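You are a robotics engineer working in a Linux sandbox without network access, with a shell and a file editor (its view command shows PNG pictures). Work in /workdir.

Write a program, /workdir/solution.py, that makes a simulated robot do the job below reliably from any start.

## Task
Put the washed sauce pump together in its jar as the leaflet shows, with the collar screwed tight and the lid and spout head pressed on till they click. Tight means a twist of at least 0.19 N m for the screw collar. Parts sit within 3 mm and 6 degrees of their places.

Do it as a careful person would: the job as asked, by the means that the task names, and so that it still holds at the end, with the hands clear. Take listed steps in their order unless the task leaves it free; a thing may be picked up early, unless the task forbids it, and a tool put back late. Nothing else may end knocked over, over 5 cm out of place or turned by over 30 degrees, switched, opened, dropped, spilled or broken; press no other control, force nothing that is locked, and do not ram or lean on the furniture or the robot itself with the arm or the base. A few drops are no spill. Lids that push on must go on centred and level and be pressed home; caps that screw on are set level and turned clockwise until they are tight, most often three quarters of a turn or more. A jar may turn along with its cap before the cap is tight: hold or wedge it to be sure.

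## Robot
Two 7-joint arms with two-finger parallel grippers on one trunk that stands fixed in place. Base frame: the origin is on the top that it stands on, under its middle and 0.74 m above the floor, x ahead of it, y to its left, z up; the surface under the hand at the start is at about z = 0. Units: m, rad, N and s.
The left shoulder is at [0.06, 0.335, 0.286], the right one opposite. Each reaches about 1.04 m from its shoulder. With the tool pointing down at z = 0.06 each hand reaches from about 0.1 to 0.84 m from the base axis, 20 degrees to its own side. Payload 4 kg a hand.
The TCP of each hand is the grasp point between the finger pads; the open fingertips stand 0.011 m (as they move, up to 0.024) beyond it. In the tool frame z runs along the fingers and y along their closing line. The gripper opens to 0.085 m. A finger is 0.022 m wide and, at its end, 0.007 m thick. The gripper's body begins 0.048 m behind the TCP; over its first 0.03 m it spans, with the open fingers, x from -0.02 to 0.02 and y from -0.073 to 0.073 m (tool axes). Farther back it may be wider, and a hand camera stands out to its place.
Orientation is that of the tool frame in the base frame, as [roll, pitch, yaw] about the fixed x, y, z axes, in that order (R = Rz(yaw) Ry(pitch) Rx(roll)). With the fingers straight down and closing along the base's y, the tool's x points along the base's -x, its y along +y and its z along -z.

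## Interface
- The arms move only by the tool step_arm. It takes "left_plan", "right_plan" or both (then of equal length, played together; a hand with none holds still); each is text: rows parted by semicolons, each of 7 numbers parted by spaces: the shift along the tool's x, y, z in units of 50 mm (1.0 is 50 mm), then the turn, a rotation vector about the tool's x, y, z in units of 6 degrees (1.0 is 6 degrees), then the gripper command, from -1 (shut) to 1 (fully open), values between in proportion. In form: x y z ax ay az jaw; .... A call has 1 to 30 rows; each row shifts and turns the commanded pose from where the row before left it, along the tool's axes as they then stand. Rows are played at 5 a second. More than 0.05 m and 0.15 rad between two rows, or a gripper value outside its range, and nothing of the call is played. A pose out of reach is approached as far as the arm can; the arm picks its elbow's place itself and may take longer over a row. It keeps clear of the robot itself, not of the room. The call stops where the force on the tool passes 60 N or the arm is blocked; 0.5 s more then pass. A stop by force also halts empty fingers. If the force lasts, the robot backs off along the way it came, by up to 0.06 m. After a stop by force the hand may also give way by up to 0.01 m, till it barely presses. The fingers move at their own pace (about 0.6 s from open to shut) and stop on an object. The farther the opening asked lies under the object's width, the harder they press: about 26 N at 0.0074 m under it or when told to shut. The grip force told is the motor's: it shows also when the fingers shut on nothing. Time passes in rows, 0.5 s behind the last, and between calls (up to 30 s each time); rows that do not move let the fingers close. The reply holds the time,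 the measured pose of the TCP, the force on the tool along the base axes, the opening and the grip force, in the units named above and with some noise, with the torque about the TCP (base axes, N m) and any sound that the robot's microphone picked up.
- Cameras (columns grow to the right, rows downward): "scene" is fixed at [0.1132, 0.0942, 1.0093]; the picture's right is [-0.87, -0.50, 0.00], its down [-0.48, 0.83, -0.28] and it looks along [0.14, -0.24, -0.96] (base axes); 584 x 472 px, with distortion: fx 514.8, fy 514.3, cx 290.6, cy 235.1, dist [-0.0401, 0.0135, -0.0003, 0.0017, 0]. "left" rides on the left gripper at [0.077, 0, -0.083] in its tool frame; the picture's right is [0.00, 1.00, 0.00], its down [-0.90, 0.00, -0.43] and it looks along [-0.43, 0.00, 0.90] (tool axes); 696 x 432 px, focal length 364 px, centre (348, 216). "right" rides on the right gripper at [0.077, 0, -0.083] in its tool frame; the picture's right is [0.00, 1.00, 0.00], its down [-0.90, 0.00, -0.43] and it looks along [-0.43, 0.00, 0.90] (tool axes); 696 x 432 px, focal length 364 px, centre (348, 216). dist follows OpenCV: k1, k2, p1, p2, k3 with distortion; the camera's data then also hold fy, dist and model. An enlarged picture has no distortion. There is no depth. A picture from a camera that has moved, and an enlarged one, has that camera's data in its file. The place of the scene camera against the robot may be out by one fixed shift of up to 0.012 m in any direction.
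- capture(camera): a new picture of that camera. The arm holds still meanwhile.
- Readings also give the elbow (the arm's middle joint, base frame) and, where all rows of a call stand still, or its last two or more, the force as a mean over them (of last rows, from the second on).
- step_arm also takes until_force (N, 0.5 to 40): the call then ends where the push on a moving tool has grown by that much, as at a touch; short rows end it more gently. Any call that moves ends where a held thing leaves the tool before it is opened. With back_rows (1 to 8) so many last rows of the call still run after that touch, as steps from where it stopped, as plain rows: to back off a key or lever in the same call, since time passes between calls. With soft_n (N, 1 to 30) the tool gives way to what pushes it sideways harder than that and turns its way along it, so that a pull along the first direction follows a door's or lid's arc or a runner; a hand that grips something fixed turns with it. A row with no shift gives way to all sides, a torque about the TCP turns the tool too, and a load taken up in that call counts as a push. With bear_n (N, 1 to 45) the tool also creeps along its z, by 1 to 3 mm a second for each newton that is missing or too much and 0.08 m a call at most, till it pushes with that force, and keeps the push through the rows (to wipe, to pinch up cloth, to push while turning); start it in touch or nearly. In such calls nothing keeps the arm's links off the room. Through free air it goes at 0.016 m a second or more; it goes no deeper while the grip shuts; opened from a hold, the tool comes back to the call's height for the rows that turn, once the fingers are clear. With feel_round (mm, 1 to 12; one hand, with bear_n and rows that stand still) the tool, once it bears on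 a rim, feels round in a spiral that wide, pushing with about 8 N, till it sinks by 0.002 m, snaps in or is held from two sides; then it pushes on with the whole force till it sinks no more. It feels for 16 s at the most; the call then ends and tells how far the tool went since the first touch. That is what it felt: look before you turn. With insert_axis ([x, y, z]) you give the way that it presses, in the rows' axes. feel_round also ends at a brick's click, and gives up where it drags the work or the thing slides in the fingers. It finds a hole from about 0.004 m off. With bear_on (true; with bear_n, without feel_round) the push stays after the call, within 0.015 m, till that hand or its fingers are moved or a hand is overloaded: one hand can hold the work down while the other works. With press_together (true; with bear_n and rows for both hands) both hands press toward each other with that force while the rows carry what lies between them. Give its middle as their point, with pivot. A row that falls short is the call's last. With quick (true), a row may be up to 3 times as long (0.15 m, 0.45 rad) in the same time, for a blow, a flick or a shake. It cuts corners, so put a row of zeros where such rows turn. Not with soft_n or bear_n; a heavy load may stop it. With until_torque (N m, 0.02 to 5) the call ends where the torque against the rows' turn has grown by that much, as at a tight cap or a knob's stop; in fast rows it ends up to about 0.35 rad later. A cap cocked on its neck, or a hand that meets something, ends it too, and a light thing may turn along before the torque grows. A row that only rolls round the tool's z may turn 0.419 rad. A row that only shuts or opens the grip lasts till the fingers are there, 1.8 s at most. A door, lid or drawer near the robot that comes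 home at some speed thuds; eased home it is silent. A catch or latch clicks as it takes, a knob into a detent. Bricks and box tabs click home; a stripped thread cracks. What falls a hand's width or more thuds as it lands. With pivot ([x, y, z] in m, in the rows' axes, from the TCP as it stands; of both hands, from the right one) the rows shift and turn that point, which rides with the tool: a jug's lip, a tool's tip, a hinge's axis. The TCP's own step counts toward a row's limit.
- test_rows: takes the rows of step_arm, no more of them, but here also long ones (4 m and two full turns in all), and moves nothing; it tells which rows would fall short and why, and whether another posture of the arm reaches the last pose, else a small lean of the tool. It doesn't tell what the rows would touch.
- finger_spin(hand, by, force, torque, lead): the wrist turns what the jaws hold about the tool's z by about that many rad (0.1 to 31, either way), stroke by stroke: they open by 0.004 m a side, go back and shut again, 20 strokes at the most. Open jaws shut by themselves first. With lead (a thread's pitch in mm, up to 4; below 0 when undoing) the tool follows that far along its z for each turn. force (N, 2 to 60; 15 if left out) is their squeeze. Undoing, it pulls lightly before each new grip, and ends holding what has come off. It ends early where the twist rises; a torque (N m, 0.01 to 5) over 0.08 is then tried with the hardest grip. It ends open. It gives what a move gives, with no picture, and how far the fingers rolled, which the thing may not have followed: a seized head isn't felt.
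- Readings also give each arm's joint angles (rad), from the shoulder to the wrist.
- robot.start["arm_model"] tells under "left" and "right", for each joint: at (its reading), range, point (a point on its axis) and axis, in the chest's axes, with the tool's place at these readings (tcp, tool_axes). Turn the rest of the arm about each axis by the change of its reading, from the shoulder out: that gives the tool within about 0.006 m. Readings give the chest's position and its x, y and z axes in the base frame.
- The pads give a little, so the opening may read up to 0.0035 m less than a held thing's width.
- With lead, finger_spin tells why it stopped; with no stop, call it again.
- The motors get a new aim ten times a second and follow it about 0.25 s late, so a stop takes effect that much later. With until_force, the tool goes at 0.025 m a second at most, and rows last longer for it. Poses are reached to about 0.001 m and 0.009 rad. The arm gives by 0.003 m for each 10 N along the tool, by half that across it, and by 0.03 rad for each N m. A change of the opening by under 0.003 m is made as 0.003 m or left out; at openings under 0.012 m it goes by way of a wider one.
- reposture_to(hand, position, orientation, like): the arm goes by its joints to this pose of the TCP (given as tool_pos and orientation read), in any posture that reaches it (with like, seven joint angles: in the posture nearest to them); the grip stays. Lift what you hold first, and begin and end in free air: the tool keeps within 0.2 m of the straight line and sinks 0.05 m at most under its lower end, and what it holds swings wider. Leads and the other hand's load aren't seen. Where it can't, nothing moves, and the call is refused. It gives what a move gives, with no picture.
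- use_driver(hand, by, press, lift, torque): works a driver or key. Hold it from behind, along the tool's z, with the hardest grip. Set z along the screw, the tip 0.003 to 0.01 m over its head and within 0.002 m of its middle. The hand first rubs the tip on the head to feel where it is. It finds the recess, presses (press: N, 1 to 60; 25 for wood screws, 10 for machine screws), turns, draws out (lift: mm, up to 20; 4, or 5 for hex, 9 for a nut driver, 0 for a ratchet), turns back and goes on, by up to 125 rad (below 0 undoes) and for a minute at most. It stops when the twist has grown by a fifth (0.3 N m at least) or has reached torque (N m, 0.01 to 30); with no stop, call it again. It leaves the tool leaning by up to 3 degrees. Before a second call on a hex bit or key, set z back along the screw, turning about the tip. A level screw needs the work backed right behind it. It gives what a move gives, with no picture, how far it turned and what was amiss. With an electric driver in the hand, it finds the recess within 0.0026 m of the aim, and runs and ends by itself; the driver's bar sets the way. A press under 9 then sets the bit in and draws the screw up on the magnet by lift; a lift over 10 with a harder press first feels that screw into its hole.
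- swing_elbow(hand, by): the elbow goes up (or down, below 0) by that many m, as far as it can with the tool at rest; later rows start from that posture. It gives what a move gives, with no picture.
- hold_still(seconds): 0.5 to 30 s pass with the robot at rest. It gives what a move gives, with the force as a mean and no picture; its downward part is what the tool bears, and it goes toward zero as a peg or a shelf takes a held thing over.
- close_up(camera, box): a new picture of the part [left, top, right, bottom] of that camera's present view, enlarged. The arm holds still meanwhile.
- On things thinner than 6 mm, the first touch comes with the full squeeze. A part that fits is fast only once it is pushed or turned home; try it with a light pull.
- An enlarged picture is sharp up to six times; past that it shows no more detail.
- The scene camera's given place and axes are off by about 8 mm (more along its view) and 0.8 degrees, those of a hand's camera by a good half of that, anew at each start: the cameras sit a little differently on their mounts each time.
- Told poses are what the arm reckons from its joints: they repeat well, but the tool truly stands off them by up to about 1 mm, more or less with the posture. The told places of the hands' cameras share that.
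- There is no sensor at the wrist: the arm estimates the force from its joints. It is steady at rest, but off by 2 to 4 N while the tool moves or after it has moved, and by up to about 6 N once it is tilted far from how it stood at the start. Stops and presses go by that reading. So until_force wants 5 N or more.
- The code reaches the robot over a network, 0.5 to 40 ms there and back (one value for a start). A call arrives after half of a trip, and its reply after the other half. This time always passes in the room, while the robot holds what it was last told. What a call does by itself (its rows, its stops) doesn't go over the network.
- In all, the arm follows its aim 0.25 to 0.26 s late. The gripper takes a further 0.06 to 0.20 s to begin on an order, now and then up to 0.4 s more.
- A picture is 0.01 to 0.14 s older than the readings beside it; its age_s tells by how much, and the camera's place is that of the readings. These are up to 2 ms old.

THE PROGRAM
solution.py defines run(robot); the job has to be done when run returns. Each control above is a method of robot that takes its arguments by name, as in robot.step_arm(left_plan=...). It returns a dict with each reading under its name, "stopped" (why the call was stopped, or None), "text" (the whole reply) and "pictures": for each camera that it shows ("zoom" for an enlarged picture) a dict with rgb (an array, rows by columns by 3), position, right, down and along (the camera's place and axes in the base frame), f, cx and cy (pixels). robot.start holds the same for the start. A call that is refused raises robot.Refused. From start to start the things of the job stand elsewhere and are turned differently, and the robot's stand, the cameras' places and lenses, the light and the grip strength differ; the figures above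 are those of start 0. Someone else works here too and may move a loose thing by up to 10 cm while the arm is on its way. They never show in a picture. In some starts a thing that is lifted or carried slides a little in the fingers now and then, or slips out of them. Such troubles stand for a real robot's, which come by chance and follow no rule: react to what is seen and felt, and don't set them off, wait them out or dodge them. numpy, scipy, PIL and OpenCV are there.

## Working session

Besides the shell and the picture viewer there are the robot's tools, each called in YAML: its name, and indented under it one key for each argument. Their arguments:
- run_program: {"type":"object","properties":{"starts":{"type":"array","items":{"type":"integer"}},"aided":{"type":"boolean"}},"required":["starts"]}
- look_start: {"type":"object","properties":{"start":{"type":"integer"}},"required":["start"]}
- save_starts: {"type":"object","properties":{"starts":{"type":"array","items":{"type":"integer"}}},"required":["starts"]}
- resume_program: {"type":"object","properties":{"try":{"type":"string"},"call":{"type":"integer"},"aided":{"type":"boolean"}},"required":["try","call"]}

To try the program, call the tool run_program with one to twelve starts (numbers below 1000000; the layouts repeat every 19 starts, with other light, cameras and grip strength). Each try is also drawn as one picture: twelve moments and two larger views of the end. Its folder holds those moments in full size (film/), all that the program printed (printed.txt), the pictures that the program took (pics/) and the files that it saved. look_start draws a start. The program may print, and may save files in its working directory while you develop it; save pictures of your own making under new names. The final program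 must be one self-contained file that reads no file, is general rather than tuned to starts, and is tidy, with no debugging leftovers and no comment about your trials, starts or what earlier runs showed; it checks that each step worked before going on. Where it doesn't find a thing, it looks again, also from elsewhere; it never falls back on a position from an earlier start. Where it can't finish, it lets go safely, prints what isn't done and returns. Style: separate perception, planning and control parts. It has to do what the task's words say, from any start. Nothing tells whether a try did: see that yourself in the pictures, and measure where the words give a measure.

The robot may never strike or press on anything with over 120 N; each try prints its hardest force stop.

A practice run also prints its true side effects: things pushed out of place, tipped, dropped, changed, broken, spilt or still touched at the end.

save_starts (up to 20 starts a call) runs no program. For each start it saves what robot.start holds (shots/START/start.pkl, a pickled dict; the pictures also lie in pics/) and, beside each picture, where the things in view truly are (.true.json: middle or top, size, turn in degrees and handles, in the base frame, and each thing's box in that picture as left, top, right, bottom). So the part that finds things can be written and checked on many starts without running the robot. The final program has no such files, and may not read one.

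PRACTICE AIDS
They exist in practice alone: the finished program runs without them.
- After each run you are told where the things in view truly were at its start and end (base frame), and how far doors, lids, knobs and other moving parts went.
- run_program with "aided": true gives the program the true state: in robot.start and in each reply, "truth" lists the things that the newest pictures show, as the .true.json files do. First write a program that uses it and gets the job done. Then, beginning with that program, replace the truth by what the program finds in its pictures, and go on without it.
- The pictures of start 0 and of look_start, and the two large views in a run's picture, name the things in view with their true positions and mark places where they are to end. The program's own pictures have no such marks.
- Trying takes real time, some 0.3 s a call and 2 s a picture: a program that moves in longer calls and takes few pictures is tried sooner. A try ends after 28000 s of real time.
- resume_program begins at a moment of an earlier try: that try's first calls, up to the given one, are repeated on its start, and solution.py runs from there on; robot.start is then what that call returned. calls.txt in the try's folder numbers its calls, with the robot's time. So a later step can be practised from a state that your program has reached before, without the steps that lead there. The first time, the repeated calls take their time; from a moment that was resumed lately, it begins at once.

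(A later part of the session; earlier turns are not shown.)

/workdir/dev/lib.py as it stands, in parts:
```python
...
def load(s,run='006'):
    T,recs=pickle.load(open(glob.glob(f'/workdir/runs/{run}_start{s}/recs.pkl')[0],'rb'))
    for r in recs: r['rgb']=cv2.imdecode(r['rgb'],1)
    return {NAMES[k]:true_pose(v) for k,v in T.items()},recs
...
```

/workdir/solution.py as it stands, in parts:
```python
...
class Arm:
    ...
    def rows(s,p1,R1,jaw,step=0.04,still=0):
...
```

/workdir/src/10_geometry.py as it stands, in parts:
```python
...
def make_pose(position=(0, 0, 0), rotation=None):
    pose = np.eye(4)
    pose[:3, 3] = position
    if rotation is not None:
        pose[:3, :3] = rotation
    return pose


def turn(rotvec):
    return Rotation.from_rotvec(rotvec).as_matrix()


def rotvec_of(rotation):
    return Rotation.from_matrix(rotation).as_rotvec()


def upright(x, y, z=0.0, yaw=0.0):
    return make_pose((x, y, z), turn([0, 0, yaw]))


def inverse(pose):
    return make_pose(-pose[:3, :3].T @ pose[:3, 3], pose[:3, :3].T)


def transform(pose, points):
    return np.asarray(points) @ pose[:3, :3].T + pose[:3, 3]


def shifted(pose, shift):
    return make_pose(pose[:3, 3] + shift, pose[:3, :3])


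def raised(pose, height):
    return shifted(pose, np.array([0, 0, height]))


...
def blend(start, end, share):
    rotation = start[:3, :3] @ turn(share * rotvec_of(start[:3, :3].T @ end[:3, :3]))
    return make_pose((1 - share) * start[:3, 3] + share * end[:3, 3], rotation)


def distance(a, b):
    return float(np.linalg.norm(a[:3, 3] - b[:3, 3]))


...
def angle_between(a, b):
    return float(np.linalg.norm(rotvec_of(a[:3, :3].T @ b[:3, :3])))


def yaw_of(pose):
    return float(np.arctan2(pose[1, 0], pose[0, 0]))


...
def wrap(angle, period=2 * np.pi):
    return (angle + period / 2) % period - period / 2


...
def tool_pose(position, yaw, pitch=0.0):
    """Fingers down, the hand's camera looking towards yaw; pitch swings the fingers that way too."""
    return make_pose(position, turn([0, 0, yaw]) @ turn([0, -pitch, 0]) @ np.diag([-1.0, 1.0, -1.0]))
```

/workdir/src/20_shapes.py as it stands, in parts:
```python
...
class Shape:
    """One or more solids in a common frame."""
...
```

```bash
cd /workdir && cat dev/e4.py dev/e3.py dev/t5.py dev/t6.py dev/t7.py; cat shots/3/pics/*scene.true.json | head -80; ls shots/3 shots/3/pics runs/006_start19 v
```

```text
def run(robot):
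    L,R=Arm(robot,'left'),Arm(robot,'right')
    T=truth(robot.start); recs=[]
    def rec(A,r,kind):
        k='zoom' if 'zoom' in r['pictures'] else A.h
        p=dict(r['pictures'][k]); p.update(hand=A.h,kind=kind,tp=A.p,tR=A.R,w=A.w,q=A.q)
        p['rgb']=cv2.imencode('.png',p['rgb'])[1]
        recs.append(p)
    def ok(A,p,Rm):
        q=ik(A.h,p,Rm); W=p-0.3*Rm[:,2]
        return 0.3<q[3]<2.45 and abs(q[5])<1.95 and abs(q[6])<2.9 and p[0]<0.56 and W[0]<0.62 and W[0]>0.15 and abs(W[1])<0.6 and W[1]*(1 if A.h=='left' else -1)>-0.2 and p[1]*(1 if A.h=='left' else -1)>-0.22
    def go(A,p,Rm):
        if not ok(A,p,Rm): return False
        try: R2(A,p,Rm); A.hold(); return True
        except robot.Refused as e: log('REFUSED',e); return False
    PARK(L);PARK(R)
    for A,s in ((L,1),(R,-1)):
        c=np.array(T['guide bush']['centre']) 
        az=np.arctan2(c[1]-s*0.3354,c[0]-0.06)
        for z,off in ((0.2,0),(0.3,0),(0.22,0.09)):
            for q7 in ([2.3,0.8,-0.8,-2.3] if z!=0.3 else [-2.3,-0.8,0.8,2.3]):
                yaw=az+np.pi+q7
                if go(A,np.array([c[0]+off*np.cos(yaw+q7),c[1]+off*np.sin(yaw+q7),z]),ori(yaw)):
                    rec(A,A.zoom([c[0],c[1],0.015],0.03),'cal')
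        for n,t in T.items():
            c=np.array(t['centre'])
            if n=='leaflet' or c[1]*s<(-0.0 if n!='sauce jar' else -0.2): continue
            for pitch,yaws in ((0,[0.3,2.4,4.5]),(0.55,[0,0.8,1.6,-0.8,-1.6])):
                for yaw in yaws:
                    Rm=ori(yaw,pitch); d=Rm@[-0.431,0,0.902]; top=np.array([c[0],c[1],t['size'][2]])
                    cam=top-d*(0.26-top[2])/-d[2]
                    if not go(A,cam-Rm@[0.077,0,-0.083],Rm): continue
                    if n=='sauce jar':
                        for z,h in((0.1,0.052),(0.005,0.068)):
                          for k in range(4):
                            a=np.radians(t['yaw'])+np.pi/4+k*np.pi/2
                            try: rec(A,A.zoom([c[0]+h*1.41*np.cos(a),c[1]+h*1.41*np.sin(a),z],0.035),n)
                            except robot.Refused: pass
                    else:
                        rec(A,A.zoom(c,0.62*np.linalg.norm(t['size'][1:])),n)
                        if n in('pump barrel','pump plunger','jar lid'): rec(A,A.zoom(top,0.03),n)
        A.go(A.cp+[0,0,0.1]); PARK(A)
    pickle.dump((T,recs),open('recs.pkl','wb'))
def run(robot):
    L,R=Arm(robot,'left'),Arm(robot,'right')
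    T=truth(robot.start); recs=[]
    def rec(A,r,kind):
        k='zoom' if 'zoom' in r['pictures'] else A.h
        p=dict(r['pictures'][k]); p.update(hand=A.h,kind=kind,tp=A.p,tR=A.R,w=A.w,q=A.q,truth=r['truth'])
        p['rgb']=cv2.imencode('.png',p['rgb'])[1]
        recs.append(p)
    PARK(L);PARK(R)
    r=robot.capture(camera='scene'); T.update(truth(r)); p=dict(r['pictures']['scene']); p.update(kind='scene',hand='scene',truth=r['truth']); p['rgb']=cv2.imencode('.png',p['rgb'])[1]; recs.append(p)
    for A,s in ((L,1),(R,-1)):
        for (x,y,yaw) in [(0.33,0.42,-np.pi/2),(0.33,0.2,-np.pi/2),(0.33,0.0,-np.pi/2),(0.33,0.0,-np.pi),(0.33,0.0,-1.5*np.pi),(0.34,0.25,-1.5*np.pi)]:
            try:
                R2(A,[x,s*y,0.38],ori(s*yaw)); A.hold()
            except robot.Refused as e:
                log('REFUSED',A.h,x,y,yaw,e); continue
            r=robot.capture(camera=A.h); T.update(truth(r)); rec(A,r,'survey')
        c=np.array(T['sauce jar']['centre'])
        az=np.arctan2(c[1]-s*0.3354,c[0]-0.06)
        for z,qs in ((0.30,[2.3,0,-2.3]),(0.2,[-2.3,0,2.3])):
            for q7 in qs:
                try:
                    R2(A,[c[0],c[1],z],ori(az+np.pi+q7)); A.hold()
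                except robot.Refused as e:
                    log('REFUSED',A.h,z,q7,e); continue
                rec(A,A.zoom([c[0],c[1],0.1],0.085),'jar')
        R2(A,[c[0],c[1],0.33],ori(az+np.pi+2.3))
        PARK(A)
    pickle.dump((T,recs),open('recs.pkl','wb'))
from ba import *
CAL=pickle.load(open('dev/cal.pkl','rb'))
def joint(S,P0,vs):
    x=np.zeros(3); un=lambda x:P0@upright(x[0],x[1],0,x[2])
    for reach in (2e-3,1e-3,.5e-3):
        ms=[match_edges(S,un(x),v,reach) for v in vs]; ms=[m for m in ms if len(m.points)]
        x=least_squares(lambda x:np.concatenate([robust(m.misses(inverse(m.view.pose)@un(x)),m.weights,reach/2) for m in ms]+[x[2:]*100]),x,x_scale=1e-3,max_nfev=10).x
    return un(x)
IT={}
for s in (3,12):
    T,recs=load(s,'007')
    for n in SHAPES:
      for h in ('left','right'):
        vs=[]
        for r in recs:
            if NAMES.get(r['kind'])==n and r['hand']==h:
                v=View(r); v.pose=make_pose(r['tp'],r['tR'])@MOUNT0@CAL[s,'tool',h]; vs.append(v)
        if vs:
            P=joint(SHAPES[n],T[n],vs); IT.setdefault(n,[]).extend((v,P) for v in vs)
if __name__=='__main__':
  def m(n,r0,r1,z0,z1,core=0):
    rs=np.arange(r0,r1,.1)*1e-3;zs=np.arange(z0,z1,.1)*1e-3
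    im=show_map(profile_map(IT[n],core*1e-3,rs,zs),rs,zs,core,3,[so.profile+[so.core-core*1e-3,0] for so in SHAPES[n].solids])
    cv2.putText(im,n,(30,40),0,.7,(0,255,0),2); return im
  ims=[m('barrel',10,23,109,125),m('plunger',2,15,-1,19),m('plunger',1,9,91,98),m('bush',4,22,6,19),m('ring',4,16,-1,18),
     m('collar',6,30,27,38),m('lid',14,25,22,36),m('lid',6,13,5,16,51),m('spout',14,22,26,35),m('jar',1,12,94,103,49),m('jar',9,15,-1,11,64),m('jar',3,13,2,13,49)]
  def row(l):
    H=max(i.shape[0] for i in l); return np.hstack([cv2.copyMakeBorder(i,0,H-i.shape[0],0,6,0) for i in l])
  cv2.imwrite('v/a.png',tile([row(ims[:4]),row(ims[4:8]),row(ims[8:])],1))
from ba import *
CAL=pickle.load(open('dev/cal.pkl','rb'))
def tip(w): return 0.011+np.sqrt(0.05715**2-(w/2-0.0054)**2)-0.0435
def side(k,h,w,zt,r0,r1,z0,z1,ppm,gain=1):
    v=View(loadpic(f'runs/005_start12/pics/{k}_zoom.png'),CAL[12,'cam',h])
    y=-0.03 if h=='left' else 0.03; zb=0.36-zt-tip(w)
    X,Z=np.meshgrid(np.arange(r0*ppm,r1*ppm)/ppm,np.arange(z1*ppm,z0*ppm,-1)/ppm)
    P=np.dstack([0.38+X/1e3,X*0+y,zb+Z/1e3])
    im=np.clip(sample(v.rgb,v.project(P))[...,::-1]*gain,0,255).astype(np.uint8).copy()
    st=2 if ppm>6 else 5
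    ov=im.copy()
    for r in range(-200,200,st):
        x=int((r-r0)*ppm); cv2.line(ov,(x,0),(x,im.shape[0]),(0,255,0),1)
        yy=int((z1-r)*ppm); cv2.line(ov,(0,yy),(im.shape[1],yy),(0,255,0),1)
    im=cv2.addWeighted(im,.85,ov,.15,0)
    for r in range(-200,200,st*2):
        cv2.putText(im,str(r),(int((r-r0)*ppm)-6,10),0,.35,(0,255,255)); cv2.putText(im,str(r),(0,int((z1-r)*ppm)+4),0,.35,(0,255,255))
    return im
a=[side('019','left',.041,.104,-22,22,-3,14,10),side('019','left',.041,.104,-24,24,106,125,10),side('054','left',.012,.078,-16,16,-3,19,10,1.5),side('089','left',.04,.005,-23,23,-2,20,10,1.5)]
b=[side('183','right',.024,.043,-16,16,-3,62,9),side('213','right',.056,.012,-32,32,-3,40,8,2),side('246','right',.038,.012,-60,60,-4,38,7)]
c=[side('273','left',.045,.018,-66,66,-4,38,8,2.5)]
def row(l):
    H=max(i.shape[0] for i in l); return np.hstack([cv2.copyMakeBorder(i,0,H-i.shape[0],0,6,0) for i in l])
rows=[row(a),row(b),row(c)]; W=max(r.shape[1] for r in rows)
cv2.imwrite('v/a.png',np.vstack([cv2.copyMakeBorder(r,0,4,0,W-r.shape[1],0) for r in rows]))
from t5 import *
ims=[]
for n,k in (('jar',0),('jar',5),('jar',30),('jar',22),('spring',1),('spring',3),('spout',5),('rest',5),('lid',4),('ball',1),('ball',6),('collar',3)):
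    v,P=IT[n][k]; S=SHAPES[n]
    if n=='spring':
        P=max((search(S,P@upright(0,0,0,a),v,grid([1,0,0],[0,1,0],0.002,0.0005),0.0003) for a in np.arange(12)*np.pi/6),key=lambda x:x[0])[1]
        f=refine(S,P,v,P,[.01,.01,1e-4,1e-3,1e-3,.3],(1e-3,.5e-3,.3e-3));P=f.pose;print(f.support,yaw_of(P))
    ims.append(draw(v,[(S,P)],1,1.6 if n in('lid','collar') else 1)[:,110:-110])
cv2.imwrite('v/a.png',tile(ims,4))
{"time_s": 0.0, "things": [{"name": "sauce jar", "centre": [0.268, -0.021, 0.05], "size": [0.154, 0.154, 0.1], "yaw": -94.0, "tilt": 0, "foot_top_z": [0.0, 0.1], "box": [244, 211, 317, 284]}, {"name": "pump barrel", "centre": [0.412, -0.33, 0.061], "size": [0.041, 0.041, 0.122], "yaw": -94.0, "tilt": 0, "foot_top_z": [0.0, 0.122], "box": [407, 169, 433, 201]}, {"name": "valve ball", "centre": [0.44, 0.031, 0.009], "size": [0.018, 0.018, 0.018], "yaw": -136.0, "tilt": 0, "foot_top_z": [0.0, 0.018], "box": [259, 174, 266, 181]}, {"name": "pump spring", "centre": [0.185, -0.278, 0.029], "size": [0.024, 0.024, 0.058], "yaw": -121.0, "tilt": 0, "foot_top_z": [0.0, 0.058], "box": [386, 278, 400, 293]}, {"name": "pump plunger", "centre": [0.432, -0.416, 0.048], "size": [0.025, 0.025, 0.096], "yaw": 85.0, "tilt": 0, "foot_top_z": [0.0, 0.096], "box": [444, 173, 462, 193]}, {"name": "guide bush", "centre": [0.428, -0.104, 0.009], "size": [0.04, 0.04, 0.017], "yaw": 67.0, "tilt": 0, "foot_top_z": [0.0, 0.017], "box": [310, 175, 327, 192]}, {"name": "portion ring", "centre": [0.385, -0.222, 0.008], "size": [0.027, 0.027, 0.016], "yaw": -120.0, "tilt": 0, "foot_top_z": [0.0, 0.016], "box": [362, 197, 374, 210]}, {"name": "jar lid", "centre": [0.241, 0.162, 0.017], "size": [0.122, 0.122, 0.034], "yaw": -106.0, "tilt": 0, "foot_top_z": [0.0, 0.034], "box": [169, 225, 233, 288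]}, {"name": "screw collar", "centre": [0.377, 0.326, 0.018], "size": [0.056, 0.056, 0.036], "yaw": 143.0, "tilt": 0, "foot_top_z": [0.0, 0.036], "box": [123, 183, 150, 210]}, {"name": "spout head", "centre": [0.422, 0.141, 0.016], "size": [0.038, 0.11, 0.032], "yaw": -100.0, "tilt": 0, "foot_top_z": [0.0, 0.032], "box": [209, 162, 228, 204]}, {"name": "leaflet", "centre": [0.609, -0.105, 0.133], "size": [0.42, 0.193, 0.265], "yaw": -89.0, "tilt": 0, "foot_top_z": [0.0, 0.265], "box": [226, 34, 417, 154]}, {"name": "ball rest", "centre": [0.259, -0.185, 0.01], "size": [0.05, 0.05, 0.02], "yaw": -90.0, "tilt": 0, "foot_top_z": [0.0, 0.02], "box": [341, 243, 363, 266]}]}runs/006_start19:
calls.txt
film
film.png
log.txt
pics
printed.txt
recs.pkl
solution.py

shots/3:
pics
start.pkl

shots/3/pics:
000_left.json
000_left.png
000_left.true.json
000_right.json
000_right.png
000_right.true.json
000_scene.json
000_scene.png
000_scene.true.json

v:
a.png
b.png
scenes0.png
scenes12.png
scenes18.png
scenes6.png
```

View /workdir/start0/pics/000_scene.png

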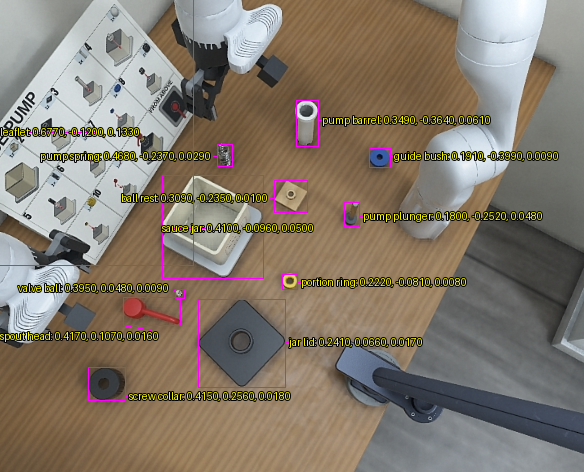

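```bash
cd /workdir && python3 - <<'E'
import pickle,numpy as np,json
np.set_printoptions(precision=4,suppress=True,linewidth=200)
for s in range(0,19,3):
    d=pickle.load(open(f'shots/{s}/start.pkl','rb'))
    print(s,d['chest position'],np.array(d['chest axes']).ravel(),d['left_tool_pos'],d['right_tool_pos'])
print(list(d.keys()))
print(d['arm_model']['left'].keys() if isinstance(d['arm_model']['left'],dict) else d['arm_model']['left'])
E
ls runs/002_start3/pics runs/003_start3/pics runs/004_start3/pics | head -80
```

```text
0 [0.0001, -0.0, 0.2859] [ 1.     -0.0002  0.      0.0002  1.      0.      0.      0.      1.    ] [0.4375, 0.1439, 0.3305] [0.4042, -0.219, 0.3514]
3 [-0.0002, -0.0001, 0.2858] [ 1.     -0.0002  0.      0.0002  1.      0.      0.      0.      1.    ] [0.3655, 0.0884, 0.349] [0.4682, -0.2762, 0.2818]
6 [0.0001, -0.0001, 0.2858] [1. 0. 0. 0. 1. 0. 0. 0. 1.] [0.4587, 0.2913, 0.3551] [0.4229, -0.1803, 0.3574]
9 [0.0, -0.0, 0.2857] [ 1.     -0.0002  0.      0.0002  1.      0.      0.      0.      1.    ] [0.4549, 0.0706, 0.3731] [0.4368, -0.3225, 0.3144]
12 [-0.0001, -0.0002, 0.2858] [ 1.     -0.0002  0.      0.0002  1.      0.      0.      0.      1.    ] [0.4982, 0.2187, 0.2904] [0.4296, -0.1641, 0.3193]
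15 [-0.0, 0.0, 0.2859] [ 1.     -0.0002  0.      0.0002  1.      0.      0.      0.      1.    ] [0.3656, 0.0907, 0.3327] [0.5518, -0.3939, 0.2698]
18 [-0.0, -0.0, 0.286] [ 1.     -0.0002  0.      0.0002  1.      0.      0.      0.      1.    ] [0.5428, -0.0221, 0.2985] [0.5127, -0.5328, 0.265]
['stopped', 'text', 'time', 'left_tool_pos', 'left_orientation', 'left_force', 'left_ft_torque', 'left_opening', 'left_grasp_force', 'left_joint angles', 'left_elbow', 'right_tool_pos', 'right_orientation', 'right_force', 'right_ft_torque', 'right_opening', 'right_grasp_force', 'right_joint angles', 'right_elbow', 'chest position', 'chest axes', 'pictures', 'arm_model']
dict_keys(['at', 'range', 'point', 'axis', 'slides', 'tcp', 'tool_axes'])
runs/002_start3/pics:
000_left.json
000_left.png
000_right.json
000_right.png
000_scene.json
000_scene.png
004_right.json
004_right.png
005_zoom.json
005_zoom.png
006_zoom.json
006_zoom.png
007_zoom.json
007_zoom.png
008_zoom.json
008_zoom.png
009_zoom.json
009_zoom.png
010_zoom.json
010_zoom.png

runs/003_start3/pics:
000_left.json
000_left.png
000_right.json
000_right.png
000_scene.json
000_scene.png
004_right.json
004_right.png
005_zoom.json
005_zoom.png
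006_zoom.json
006_zoom.png
007_zoom.json
007_zoom.png
008_zoom.json
008_zoom.png
009_zoom.json
009_zoom.png
010_zoom.json
010_zoom.png
011_zoom.json
011_zoom.png
012_zoom.json
012_zoom.png
013_zoom.json
013_zoom.png
014_zoom.json
014_zoom.png
015_zoom.json
015_zoom.png
016_zoom.json
016_zoom.png
019_right.json
019_right.png
020_zoom.json
020_zoom.png

runs/004_start3/pics:
000_left.json
000_left.png
000_right.json
000_right.png
000_scene.json
000_scene.png
021_right.json
021_right.png
022_zoom.json
022_zoom.png
027_zoom.json
027_zoom.png
030_zoom.json
030_zoom.png
032_zoom.json
032_zoom.png
034_zoom.json
034_zoom.png
037_zoom.json
```

```bash
cd /workdir && cat dev/mont.py && python3 dev/mont.py v/a.png 3 0.8 none runs/003_start3/pics/0{04_right,12_zoom,13_zoom,14_zoom,15_zoom,16_zoom}.png 2>&1 | tail -3
```

```text
import sys,glob,cv2,numpy as np
# mont.py out cols scale crop files...
out,cols,scale,crop=sys.argv[1],int(sys.argv[2]),float(sys.argv[3]),int(sys.argv[4])
ims=[]
for f in sys.argv[5:]:
    im=cv2.imread(f)
    if crop: im=im[:,crop:-crop]
    im=cv2.resize(im,None,fx=scale,fy=scale,interpolation=cv2.INTER_AREA)
    cv2.putText(im,f.split('/')[-1][:-4],(3,12),0,0.45,(0,255,255),1)
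    ims.append(im)
H=max(i.shape[0] for i in ims);W=max(i.shape[1] for i in ims)
ims=[cv2.copyMakeBorder(i,0,H-i.shape[0],0,W-i.shape[1],0) for i in ims]
while len(ims)%cols: ims.append(np.zeros_like(ims[0]))
cv2.imwrite(out,np.vstack([np.hstack(ims[i:i+cols]) for i in range(0,len(ims),cols)]))
    out,cols,scale,crop=sys.argv[1],int(sys.argv[2]),float(sys.argv[3]),int(sys.argv[4])
                                                                        ~~~^^^^^^^^^^^^^
ValueError: invalid literal for int() with base 10: 'none'
```

```bash
cd /workdir && python3 dev/mont.py v/a.png 3 0.8 0 runs/003_start3/pics/0{04_right,12_zoom,13_zoom,14_zoom,15_zoom,16_zoom}.png
```

```text
(no output)
```

View /workdir/v/a.png

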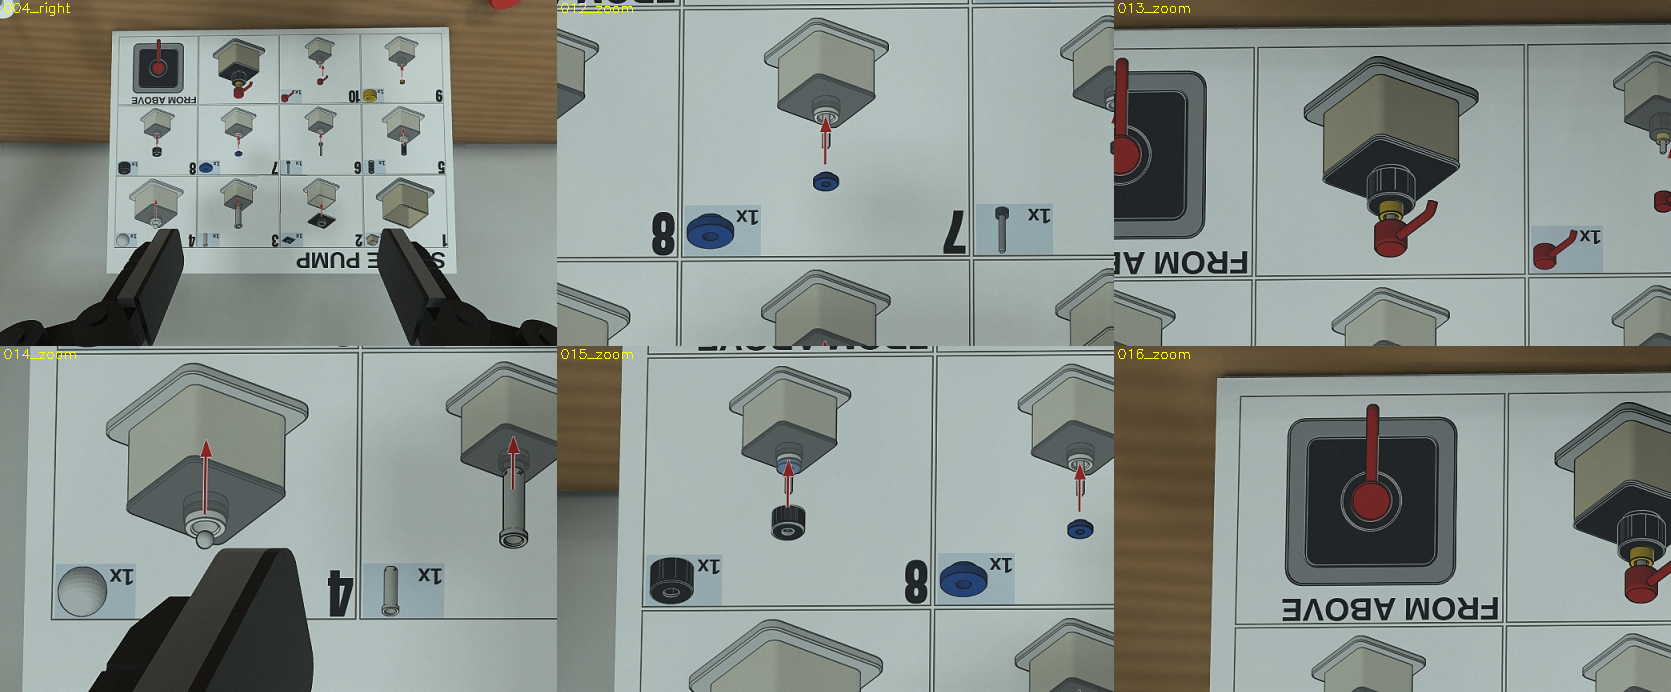

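```bash
cd /workdir && cat > src/27_hand.py <<'E'

def fingertip(opening):
    """How far the fingertips stand beyond the TCP."""
    return float(np.sqrt(0.05715 ** 2 - (opening / 2 - 0.0054) ** 2)) - 0.0325


def hand_shape(opening):
    """Boxes round the hand and the wrist, in the tool frame."""
    tip, half = fingertip(opening), opening / 2
    boxes = [Box((-0.02, -0.038, -0.08), (0.02, 0.038, -0.048)),
             Box((-0.056, -0.045, -0.15), (0.045, 0.045, -0.076)),
             Box((0.04, -0.022, -0.12), (0.098, 0.022, -0.074)),
             Box((-0.05, -0.05, -0.36), (0.09, 0.05, -0.145))]
    for side in (-1, 1):
        boxes += [Box((-0.011, side * half, tip - 0.006), (0.011, side * (half + 0.0075), tip)),
                  Box((-0.011, side * half, tip - 0.045), (0.011, side * (half + 0.015), tip - 0.006)),
                  Box((-0.02, side * max(half - 0.012, 0.007), -0.08), (0.02, side * (half + 0.035), tip - 0.045))]
    return Shape(*boxes)

E
cat > src/50_planning.py <<'E'

# ======================================================================================
# Planning
# ======================================================================================

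SIDES = dict(left=1, right=-1)
UPPER_ARM, FOREARM, WRIST = 0.4207, 0.3144, 0.3095
JOINT_SIGNS = dict(left=np.array([-1, 1, 1, 1, 1, 1, 1]), right=np.array([1, 1, -1, 1, -1, 1, -1]))
TRAVEL_HEIGHT = 0.32


def shoulder(side):
    return np.array([0.06, 0.3354 * SIDES[side], 0.2859])


def parking_pose(side):
    return tool_pose((0.33, 0.46 * SIDES[side], 0.36), -SIDES[side] * np.pi / 2)


def joints_for(side, pose):
    """The joint angles that bring the tool to the pose with the elbow up."""
    span = pose[:3, 3] - WRIST * pose[:3, 2] - shoulder(side)
    swing = np.arctan2(span[1], span[0])
    elbow = np.arccos(np.clip((span @ span - UPPER_ARM ** 2 - FOREARM ** 2) / (2 * UPPER_ARM * FOREARM), -1, 1))
    lean = np.arctan2(np.hypot(*span[:2]), span[2])
    lean -= np.arctan2(FOREARM * np.sin(elbow), UPPER_ARM + FOREARM * np.cos(elbow))
    wrist = turn([0, -lean - elbow, 0]) @ turn([0, 0, -swing]) @ pose[:3, :3] @ np.diag([-1, -1, 1])
    twist = wrap(np.arctan2(wrist[1, 2], wrist[0, 2]), np.pi)
    wrist = turn([0, 0, -twist]) @ wrist
    bend, roll = np.arctan2(wrist[0, 2], wrist[2, 2]), np.arctan2(wrist[1, 0], wrist[1, 1])
    return np.array([swing, lean, 0, elbow, twist, bend, roll]) * JOINT_SIGNS[side]


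def leeway(side, pose):
    """How far the joints are from their limits at the pose; below 0 it is out of reach."""
    swing, _, _, elbow, twist, bend, roll = np.abs(joints_for(side, pose))
    return min(elbow - 0.3, 2.53 - elbow, 2.04 - bend, 2.9 - roll, 1.3 - twist, 2.2 - swing)


def clearance(pose, opening, obstacles):
    """The least gap between the hand at the pose and the obstacles, which are points."""
    local = transform(inverse(pose), obstacles)
    local = local[np.all((local > (-0.09, -0.11, -0.39)) & (local < (0.13, 0.11, 0.055)), axis=1)]
    return min(box.gap(local).min(initial=0.03) for box in hand_shape(opening).solids)

E
cat > src/60_control.py <<'E'

# ======================================================================================
# Control
# ======================================================================================

class Arm:
    """One arm: its latest readings, the pose that it was last sent to, and its moves."""
    ROW_SHIFT, ROW_TURN, ROWS_PER_CALL = 0.05, np.radians(6), 30
    WIDEST = 0.085

    def __init__(self, robot, side):
        self.robot, self.side = robot, side
        self.read(robot.start)
        self.aim, self.asked_opening = self.pose, min(self.opening, self.WIDEST)

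    def read(self, reply):
        self.reply = reply
        rotation = Rotation.from_euler("xyz", reply[f"{self.side}_orientation"]).as_matrix()
        self.pose = make_pose(reply[f"{self.side}_tool_pos"], rotation)
        self.force = np.array(reply[f"{self.side}_force"])
        self.torque = np.array(reply[f"{self.side}_ft_torque"])
        self.joints = np.array(reply[f"{self.side}_joint angles"])
        self.opening = reply[f"{self.side}_opening"]
        return reply

    def row(self, start, end):
        step = inverse(start) @ end
        numbers = [*step[:3, 3] / self.ROW_SHIFT, *rotvec_of(step[:3, :3]) / self.ROW_TURN,
                   2 * self.asked_opening / self.WIDEST - 1]
        return " ".join(f"{number:.6f}" for number in numbers)

    def follow(self, poses, **options):
        """Plays one row for each pose. Returns why it stopped early, or None."""
        for first in range(0, len(poses), self.ROWS_PER_CALL):
            part = [self.aim, *poses[first:first + self.ROWS_PER_CALL]]
            plan = "; ".join(self.row(a, b) for a, b in zip(part, part[1:]))
            stopped = self.read(self.robot.step_arm(**{f"{self.side}_plan": plan}, **options))["stopped"]
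            strayed = distance(self.pose, part[-1]) > 5 * MM or angle_between(self.pose, part[-1]) > 0.05
            self.aim = self.pose if stopped or strayed else part[-1]
            if stopped or strayed:
                return stopped or "it fell short"
        return None

    def move(self, *goals, step=0.03, rest=0, **options):
        """Goes straight from goal to goal by step metres a row, then stays there for rest rows."""
        poses = []
        for start, end in zip([self.aim, *goals], goals):
            count = int(max(distance(start, end) / step, angle_between(start, end) / 0.13)) + 1
            poses += [blend(start, end, (i + 1) / count) for i in range(count)]
        return self.follow(poses + [goals[-1]] * rest, **options)

    def swing(self, pose):
        """Goes by its joints to the pose, where the elbow will be up."""
        self.read(self.robot.reposture_to(
            hand=self.side, position=pose[:3, 3].tolist(), like=joints_for(self.side, pose).tolist(),
            orientation=Rotation.from_matrix(pose[:3, :3]).as_euler("xyz").tolist()))
        self.aim = self.pose if self.reply["stopped"] else pose
        return self.reply["stopped"]

    def set_fingers(self, opening):
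        self.asked_opening = float(np.clip(opening, 0, self.WIDEST))
        self.follow([self.aim] * 4)

    def rest(self, seconds=0.5):
        self.read(self.robot.hold_still(seconds=seconds))

E
cat > dev/build.py <<'E'
import glob,sys
# build.py [extra files...] -> solution.py
parts=[open(f).read() for f in sorted(glob.glob('/workdir/src/*.py'))]+[open(f).read() for f in sys.argv[1:]]
src='\n\n\n'.join(p.strip('\n') for p in parts)+'\n'
compile(src,'solution.py','exec')
open('/workdir/solution.py','w').write(src)
print(len(src.split('\n')),'lines')
E
cat > dev/spy.py <<'E'
import pickle, time as _time
np.set_printoptions(precision=4, suppress=True, linewidth=200)
NAMES={'sauce jar':'jar','pump barrel':'barrel','valve ball':'ball','pump spring':'spring','pump plunger':'plunger','guide bush':'bush','portion ring':'ring','jar lid':'lid','screw collar':'collar','spout head':'spout','ball rest':'rest','leaflet':'leaflet'}
LOG=open('log.txt','w')
def log(*a): print(*a,file=LOG,flush=True)
class Spy:
    """Logs every call."""
    def __init__(s,robot):
        s._r=robot; s.start=robot.start; s.Refused=robot.Refused; s.T={}; s.n=0; s.watch=[]; s.note(robot.start); s.t=0
    def note(s,r):
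        t=r.get('truth')
        if t is None: return
        if isinstance(t,dict): t=t.get('things',t)
        for x in t:
            n=NAMES[x['name']]; o=s.T.get(n); s.T[n]=x
            if o and n not in s.watch and (np.linalg.norm(np.subtract(o['centre'],x['centre']))>0.0015 or abs(o['tilt']-x['tilt'])>1 or (n in('jar','lid','spout','collar') and abs(o['yaw']-x['yaw'])>1)):
                log('      ** moved',n,o['centre'],o['yaw'],o['tilt'],'->',x['centre'],x['yaw'],x['tilt'])
    def __getattr__(s,name):
        def call(**kw):
            s.n+=1
            r=getattr(s._r,name)(**kw)
            side=kw.get('hand') or ('left' if 'left_plan' in kw else 'right' if 'right_plan' in kw else None)
            if side: s.side=side
            side=getattr(s,'side','left')
            if name not in('capture','close_up','test_rows'):
                extra=[l for l in r['text'].split('\n') if not l.startswith(('left_','right_','chest','time'))]
                opts={k:v for k,v in kw.items() if k not in('left_plan','right_plan','hand','position','orientation','like','seconds')}
                f=lambda v,k=1,d=1:' '.join(f'{x*k:.{d}f}' for x in v)
                tr=' '.join(f"{n}:{f(s.T[n]['centre'],1e3,0)} y{s.T[n]['yaw']:.0f} t{s.T[n]['tilt']}" for n in s.watch if n in s.T)
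                s.note(r)
                tr=' '.join(f"{n}:{f(s.T[n]['centre'],1e3,0)} y{s.T[n]['yaw']:.0f} t{s.T[n]['tilt']}" for n in s.watch if n in s.T)
                log(f"  {s.n} {name[:4]} {side[0]} t{r['time']:.1f} p {f(r[side+'_tool_pos'],1e3)} F {f(r[side+'_force'])} Tz {r[side+'_ft_torque'][2]:.3f} w {r[side+'_opening']*1e3:.1f} g {r[side+'_grasp_force']:.0f}",opts or '',tr,'STOP '+r['stopped'] if r['stopped'] else '',' | '.join(extra))
            else: s.note(r)
            return r
        return call
def true_pose(t):
    n=NAMES[t['name']]; c=np.array(t['centre'],float); yaw=np.radians(t['yaw'])
    P=upright(c[0],c[1],c[2]-t['size'][2]/2,yaw)
    if n=='spout': P=P@upright(0,0.036)
    return P
E
cat > dev/e5.py <<'E'
GRIP=dict(lid=(0.044,0.018),barrel=(0.0416,0.108),ball=(0.018,0.002),spring=(0.024,0.043),plunger=(0.012,0.078),bush=(0.041,0.009),collar=(0.056,0.012),ring=(0.028,0.003),spout=(0.038,0.012))
ENTRY=dict(lid=0.1,barrel=0.126,ball=0.134,spring=0.134,plunger=0.134,bush=0.21,collar=0.21,ring=0.21,spout=0.21)
FLOOR=dict(lid=0.085,barrel=0.0195,ball=0.134,spring=0.093,plunger=0.058,bush=0.124,collar=0.10,ring=0.14,spout=0.15)
def leaflet_points(t):
    P=upright(t['centre'][0],t['centre'][1],0,np.radians(t['yaw']+90))
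    u,v=np.meshgrid(np.linspace(0,1,25),np.linspace(-.21,.21,30))
    return transform(P,np.c_[-0.0965+0.193*u.ravel()*.9,v.ravel(),0.265*u.ravel()])
def obstacles(robot,but):
    pts=[leaflet_points(robot.T['leaflet'])]
    for n,t in robot.T.items():
        if n not in('leaflet',but): pts.append(transform(true_pose(t),SHAPES[n].surface))
    a,z=np.meshgrid(np.linspace(0,6.3,24),np.linspace(0,0.3,20))
    for s in(1,-1): pts.append(np.c_[0.06+0.05*np.cos(a.ravel()),s*0.335+0.05*np.sin(a.ravel()),z.ravel()])
    return np.vstack(pts)
def grasp_at(P,n,yaw,pitch):
    w,h=GRIP[n]; G=tool_pose(P[:3,3],yaw,pitch)
    G=shifted(G,-G[:3,2]*(fingertip(w)-0.008))
    low=G[2,3]-fingertip(w)*np.cos(pitch)-0.011*abs(np.sin(pitch))
    return raised(G,P[2,3]+h-low)
def run(robot):
    robot=Spy(robot); arms={s:Arm(robot,s) for s in SIDES}
    for s,A in arms.items(): A.swing(parking_pose(s))
    robot.capture(camera='scene')
    def see():
        robot.capture(camera='scene')
    for s,A in arms.items():
        if len(robot.T)<12:
            for y in (0.3,0.0):
                A.swing(tool_pose((0.3,y*SIDES[s],0.38),SIDES[s]*np.pi/2)); robot.capture(camera=s)
            A.swing(parking_pose(s))
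    last=None
    for n in GRIP:
      for attempt in range(3):
        log('==',n,attempt); robot.watch=[n]; w,h=GRIP[n]
        P=true_pose(robot.T[n]); J=true_pose(robot.T['jar']); obs=obstacles(robot,n); best=None
        for s in SIDES:
            for pitch in (0,0.2,0.35,0.5):
                for yaw in np.arange(24)*np.pi/12:
                    if n=='spout' and abs(np.sin(yaw-yaw_of(P)))<0.8: continue
                    G=grasp_at(P,n,yaw,pitch); m=min(leeway(s,G),leeway(s,raised(G,0.3-G[2,3])))
                    if m<0.05: continue
                    c=clearance(G,min(w+0.02,0.085),obs); H=inverse(G)@P
                    yaws=[yaw_of(J)] if n=='spout' else yaw_of(J)+np.arange(4)*np.pi/2 if n=='lid' else yaw_of(P)+np.arange(-4,5)*np.pi/8
                    for y2 in yaws:
                        Q=upright(J[0,3],J[1,3],FLOOR[n],y2)@inverse(H); m2=min(leeway(s,Q),leeway(s,raised(Q,.1)))
                        dy=wrap(y2-yaw_of(P)); dq=joints_for(s,Q)[6]-joints_for(s,G)[6]
                        if m2<0.05 or abs(dq)>2.6: continue
                        cost=3*pitch+0.2*abs(dy)+0.15*abs(joints_for(s,Q)[6])+0.1*abs(joints_for(s,G)[6])+200*max(0.015-c,0)+10*max(0,-SIDES[s]*P[1,3])+3*max(0,.2-min(m,m2))
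                        if best is None or cost<best[0]: best=(cost,s,yaw,pitch,dy,c)
        log('plan',best); _,s,yaw,pitch,dy,c=best; A=arms[s]
        if last not in(None,s): arms[last].swing(parking_pose(last))
        last=s
        G=grasp_at(P,n,yaw,pitch); A.swing(raised(G,0.32-G[2,3])); A.set_fingers(w+0.02); robot.capture(camera=s)
        A.move(raised(G,0.06)); robot.capture(camera=s)
        P2=true_pose(robot.T[n])
        if distance(P,P2)>0.002: A.move(raised(G,0.32-G[2,3])); continue
        A.move(G,step=0.01,until_force=12); A.set_fingers(0); H=inverse(A.pose)@true_pose(robot.T[n]); H=inverse(G)@P
        J=true_pose(robot.T['jar']); goal=lambda z:upright(J[0,3],J[1,3],z,yaw_of(P)+dy)@inverse(H)
        z=max(ENTRY[n],0.13)+0.025
        st=A.move(raised(G,z)); 
        st=st or A.move(goal(z),rest=2); robot.capture(camera=s)
        if st or A.opening<w-0.006:
            log('LOST'); A.set_fingers(0.05); A.move(raised(A.pose,0.32-A.pose[2,3])); A.rest(2); see(); A.rest(); continue
        J=true_pose(robot.T['jar']); off=J[:3,3]-true_pose(robot.T[n])[:3,3]; off[2]=0
        if np.linalg.norm(off)>0.0016: log('correct',off); J=shifted(J,off)
        robot.watch=[n,'jar']+(['plunger'] if n in('bush','collar','ring','spout') else [])
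        A.move(goal(ENTRY[n]+0.006),rest=2); robot.capture(camera=s)
        A.move(goal(FLOOR[n]),step=0.004,until_force=8); A.rest(); robot.capture(camera=s)
        if n in('lid','spout'):
            for k in range(6):
                A.move(raised(A.aim,-0.003),step=0.002,rest=2)
                if 'click' in A.reply['text'] or abs(A.force[2])>45: break
        if n=='collar':
            robot.watch=['collar','jar']
            A.set_fingers(w+0.02); A.move(raised(A.pose,0.03))
            V=tool_pose(J[:3,3],np.arctan2(J[1,3]-SIDES[s]*.335,J[0,3]-.06)+np.pi+1.5); C=true_pose(robot.T['collar']); G=grasp_at(C,n,yaw_of(V)+np.pi,0)
            A.move(raised(A.aim,0.07)); A.swing(raised(G,0.1)); A.move(G,step=0.01,until_force=10)
            A.read(robot.finger_spin(hand=s,by=15,force=20,torque=0.25,lead=3)); A.aim=A.pose; A.asked_opening=A.opening
            robot.capture(camera=s)
        A.set_fingers(w+0.02); A.move(raised(A.pose,0.05)); A.move(raised(A.pose,0.32-A.pose[2,3])); robot.capture(camera=s)
        break
    arms[last].swing(parking_pose(last))
E
python3 dev/build.py dev/spy.py dev/e5.py
```

```text
713 lines
```

run_program:
  starts: [12,3]
  aided: true

```text
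start 12: the program ran to its end; ended at 449 s after 220 calls; force stops 0; side effects: none; picture: runs/008_start12/film.png
truly, at the start (base frame, m): sauce jar middle [0.457, 0.086, 0.05], turned -3.0 degrees; pump barrel middle [0.385, -0.377, 0.061], turned 55.0 degrees; valve ball middle [0.448, -0.327, 0.009], turned 109.0 degrees; pump spring middle [0.319, 0.141, 0.029], turned -136.0 degrees; pump plunger middle [0.293, -0.173, 0.048], turned 34.0 degrees; guide bush middle [0.383, -0.134, 0.009], turned -9.0 degrees; portion ring middle [0.474, -0.116, 0.008], turned -107.0 degrees; jar lid middle [0.232, 0.274, 0.017], turned -3.0 degrees; screw collar middle [0.307, 0.388, 0.018], turned -167.0 degrees; spout head middle [0.397, 0.241, 0.016], turned -141.0 degrees; leaflet middle [0.665, 0.047, 0.133], turned -88.0 degrees; ball rest middle [0.309, -0.085, 0.01], turned -90.0 degrees
truly, at the end (base frame, m): sauce jar middle [0.457, 0.086, 0.05], turned -3.0 degrees; pump plunger middle [0.457, 0.086, 0.146], turned 33.0 degrees; portion ring middle [0.457, 0.086, 0.16], turned -125.0 degrees; jar lid middle [0.457, 0.086, 0.109], turned -2.0 degrees; screw collar middle [0.457, 0.086, 0.134], turned 52.0 degrees; spout head middle [0.262, -0.043, 0.013], turned 98.0 degrees

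start 3: the program ran to its end; ended at 417 s after 214 calls; force stops 0; side effects: none; picture: runs/008_start3/film.png
truly, at the start (base frame, m): sauce jar middle [0.268, -0.021, 0.05], turned -94.0 degrees; pump barrel middle [0.412, -0.33, 0.061], turned -94.0 degrees; valve ball middle [0.44, 0.031, 0.009], turned -136.0 degrees; pump spring middle [0.185, -0.278, 0.029], turned -121.0 degrees; pump plunger middle [0.432, -0.416, 0.048], turned 85.0 degrees; guide bush middle [0.428, -0.104, 0.009], turned 67.0 degrees; portion ring middle [0.385, -0.222, 0.008], turned -120.0 degrees; jar lid middle [0.241, 0.162, 0.017], turned -106.0 degrees; screw collar middle [0.377, 0.326, 0.018], turned 143.0 degrees; spout head middle [0.422, 0.141, 0.016], turned -100.0 degrees; leaflet middle [0.609, -0.105, 0.133], turned -89.0 degrees; ball rest middle [0.259, -0.185, 0.01], turned -90.0 degrees
truly, at the end (base frame, m): sauce jar middle [0.268, -0.021, 0.05], turned -94.0 degrees; portion ring middle [0.268, -0.022, 0.16], turned -120.0 degrees; jar lid middle [0.268, -0.021, 0.109], turned -94.0 degrees; screw collar middle [0.268, -0.021, 0.134], turned 4.0 degrees; spout head middle [0.232, -0.019, 0.195], turned -94.0 degrees
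```

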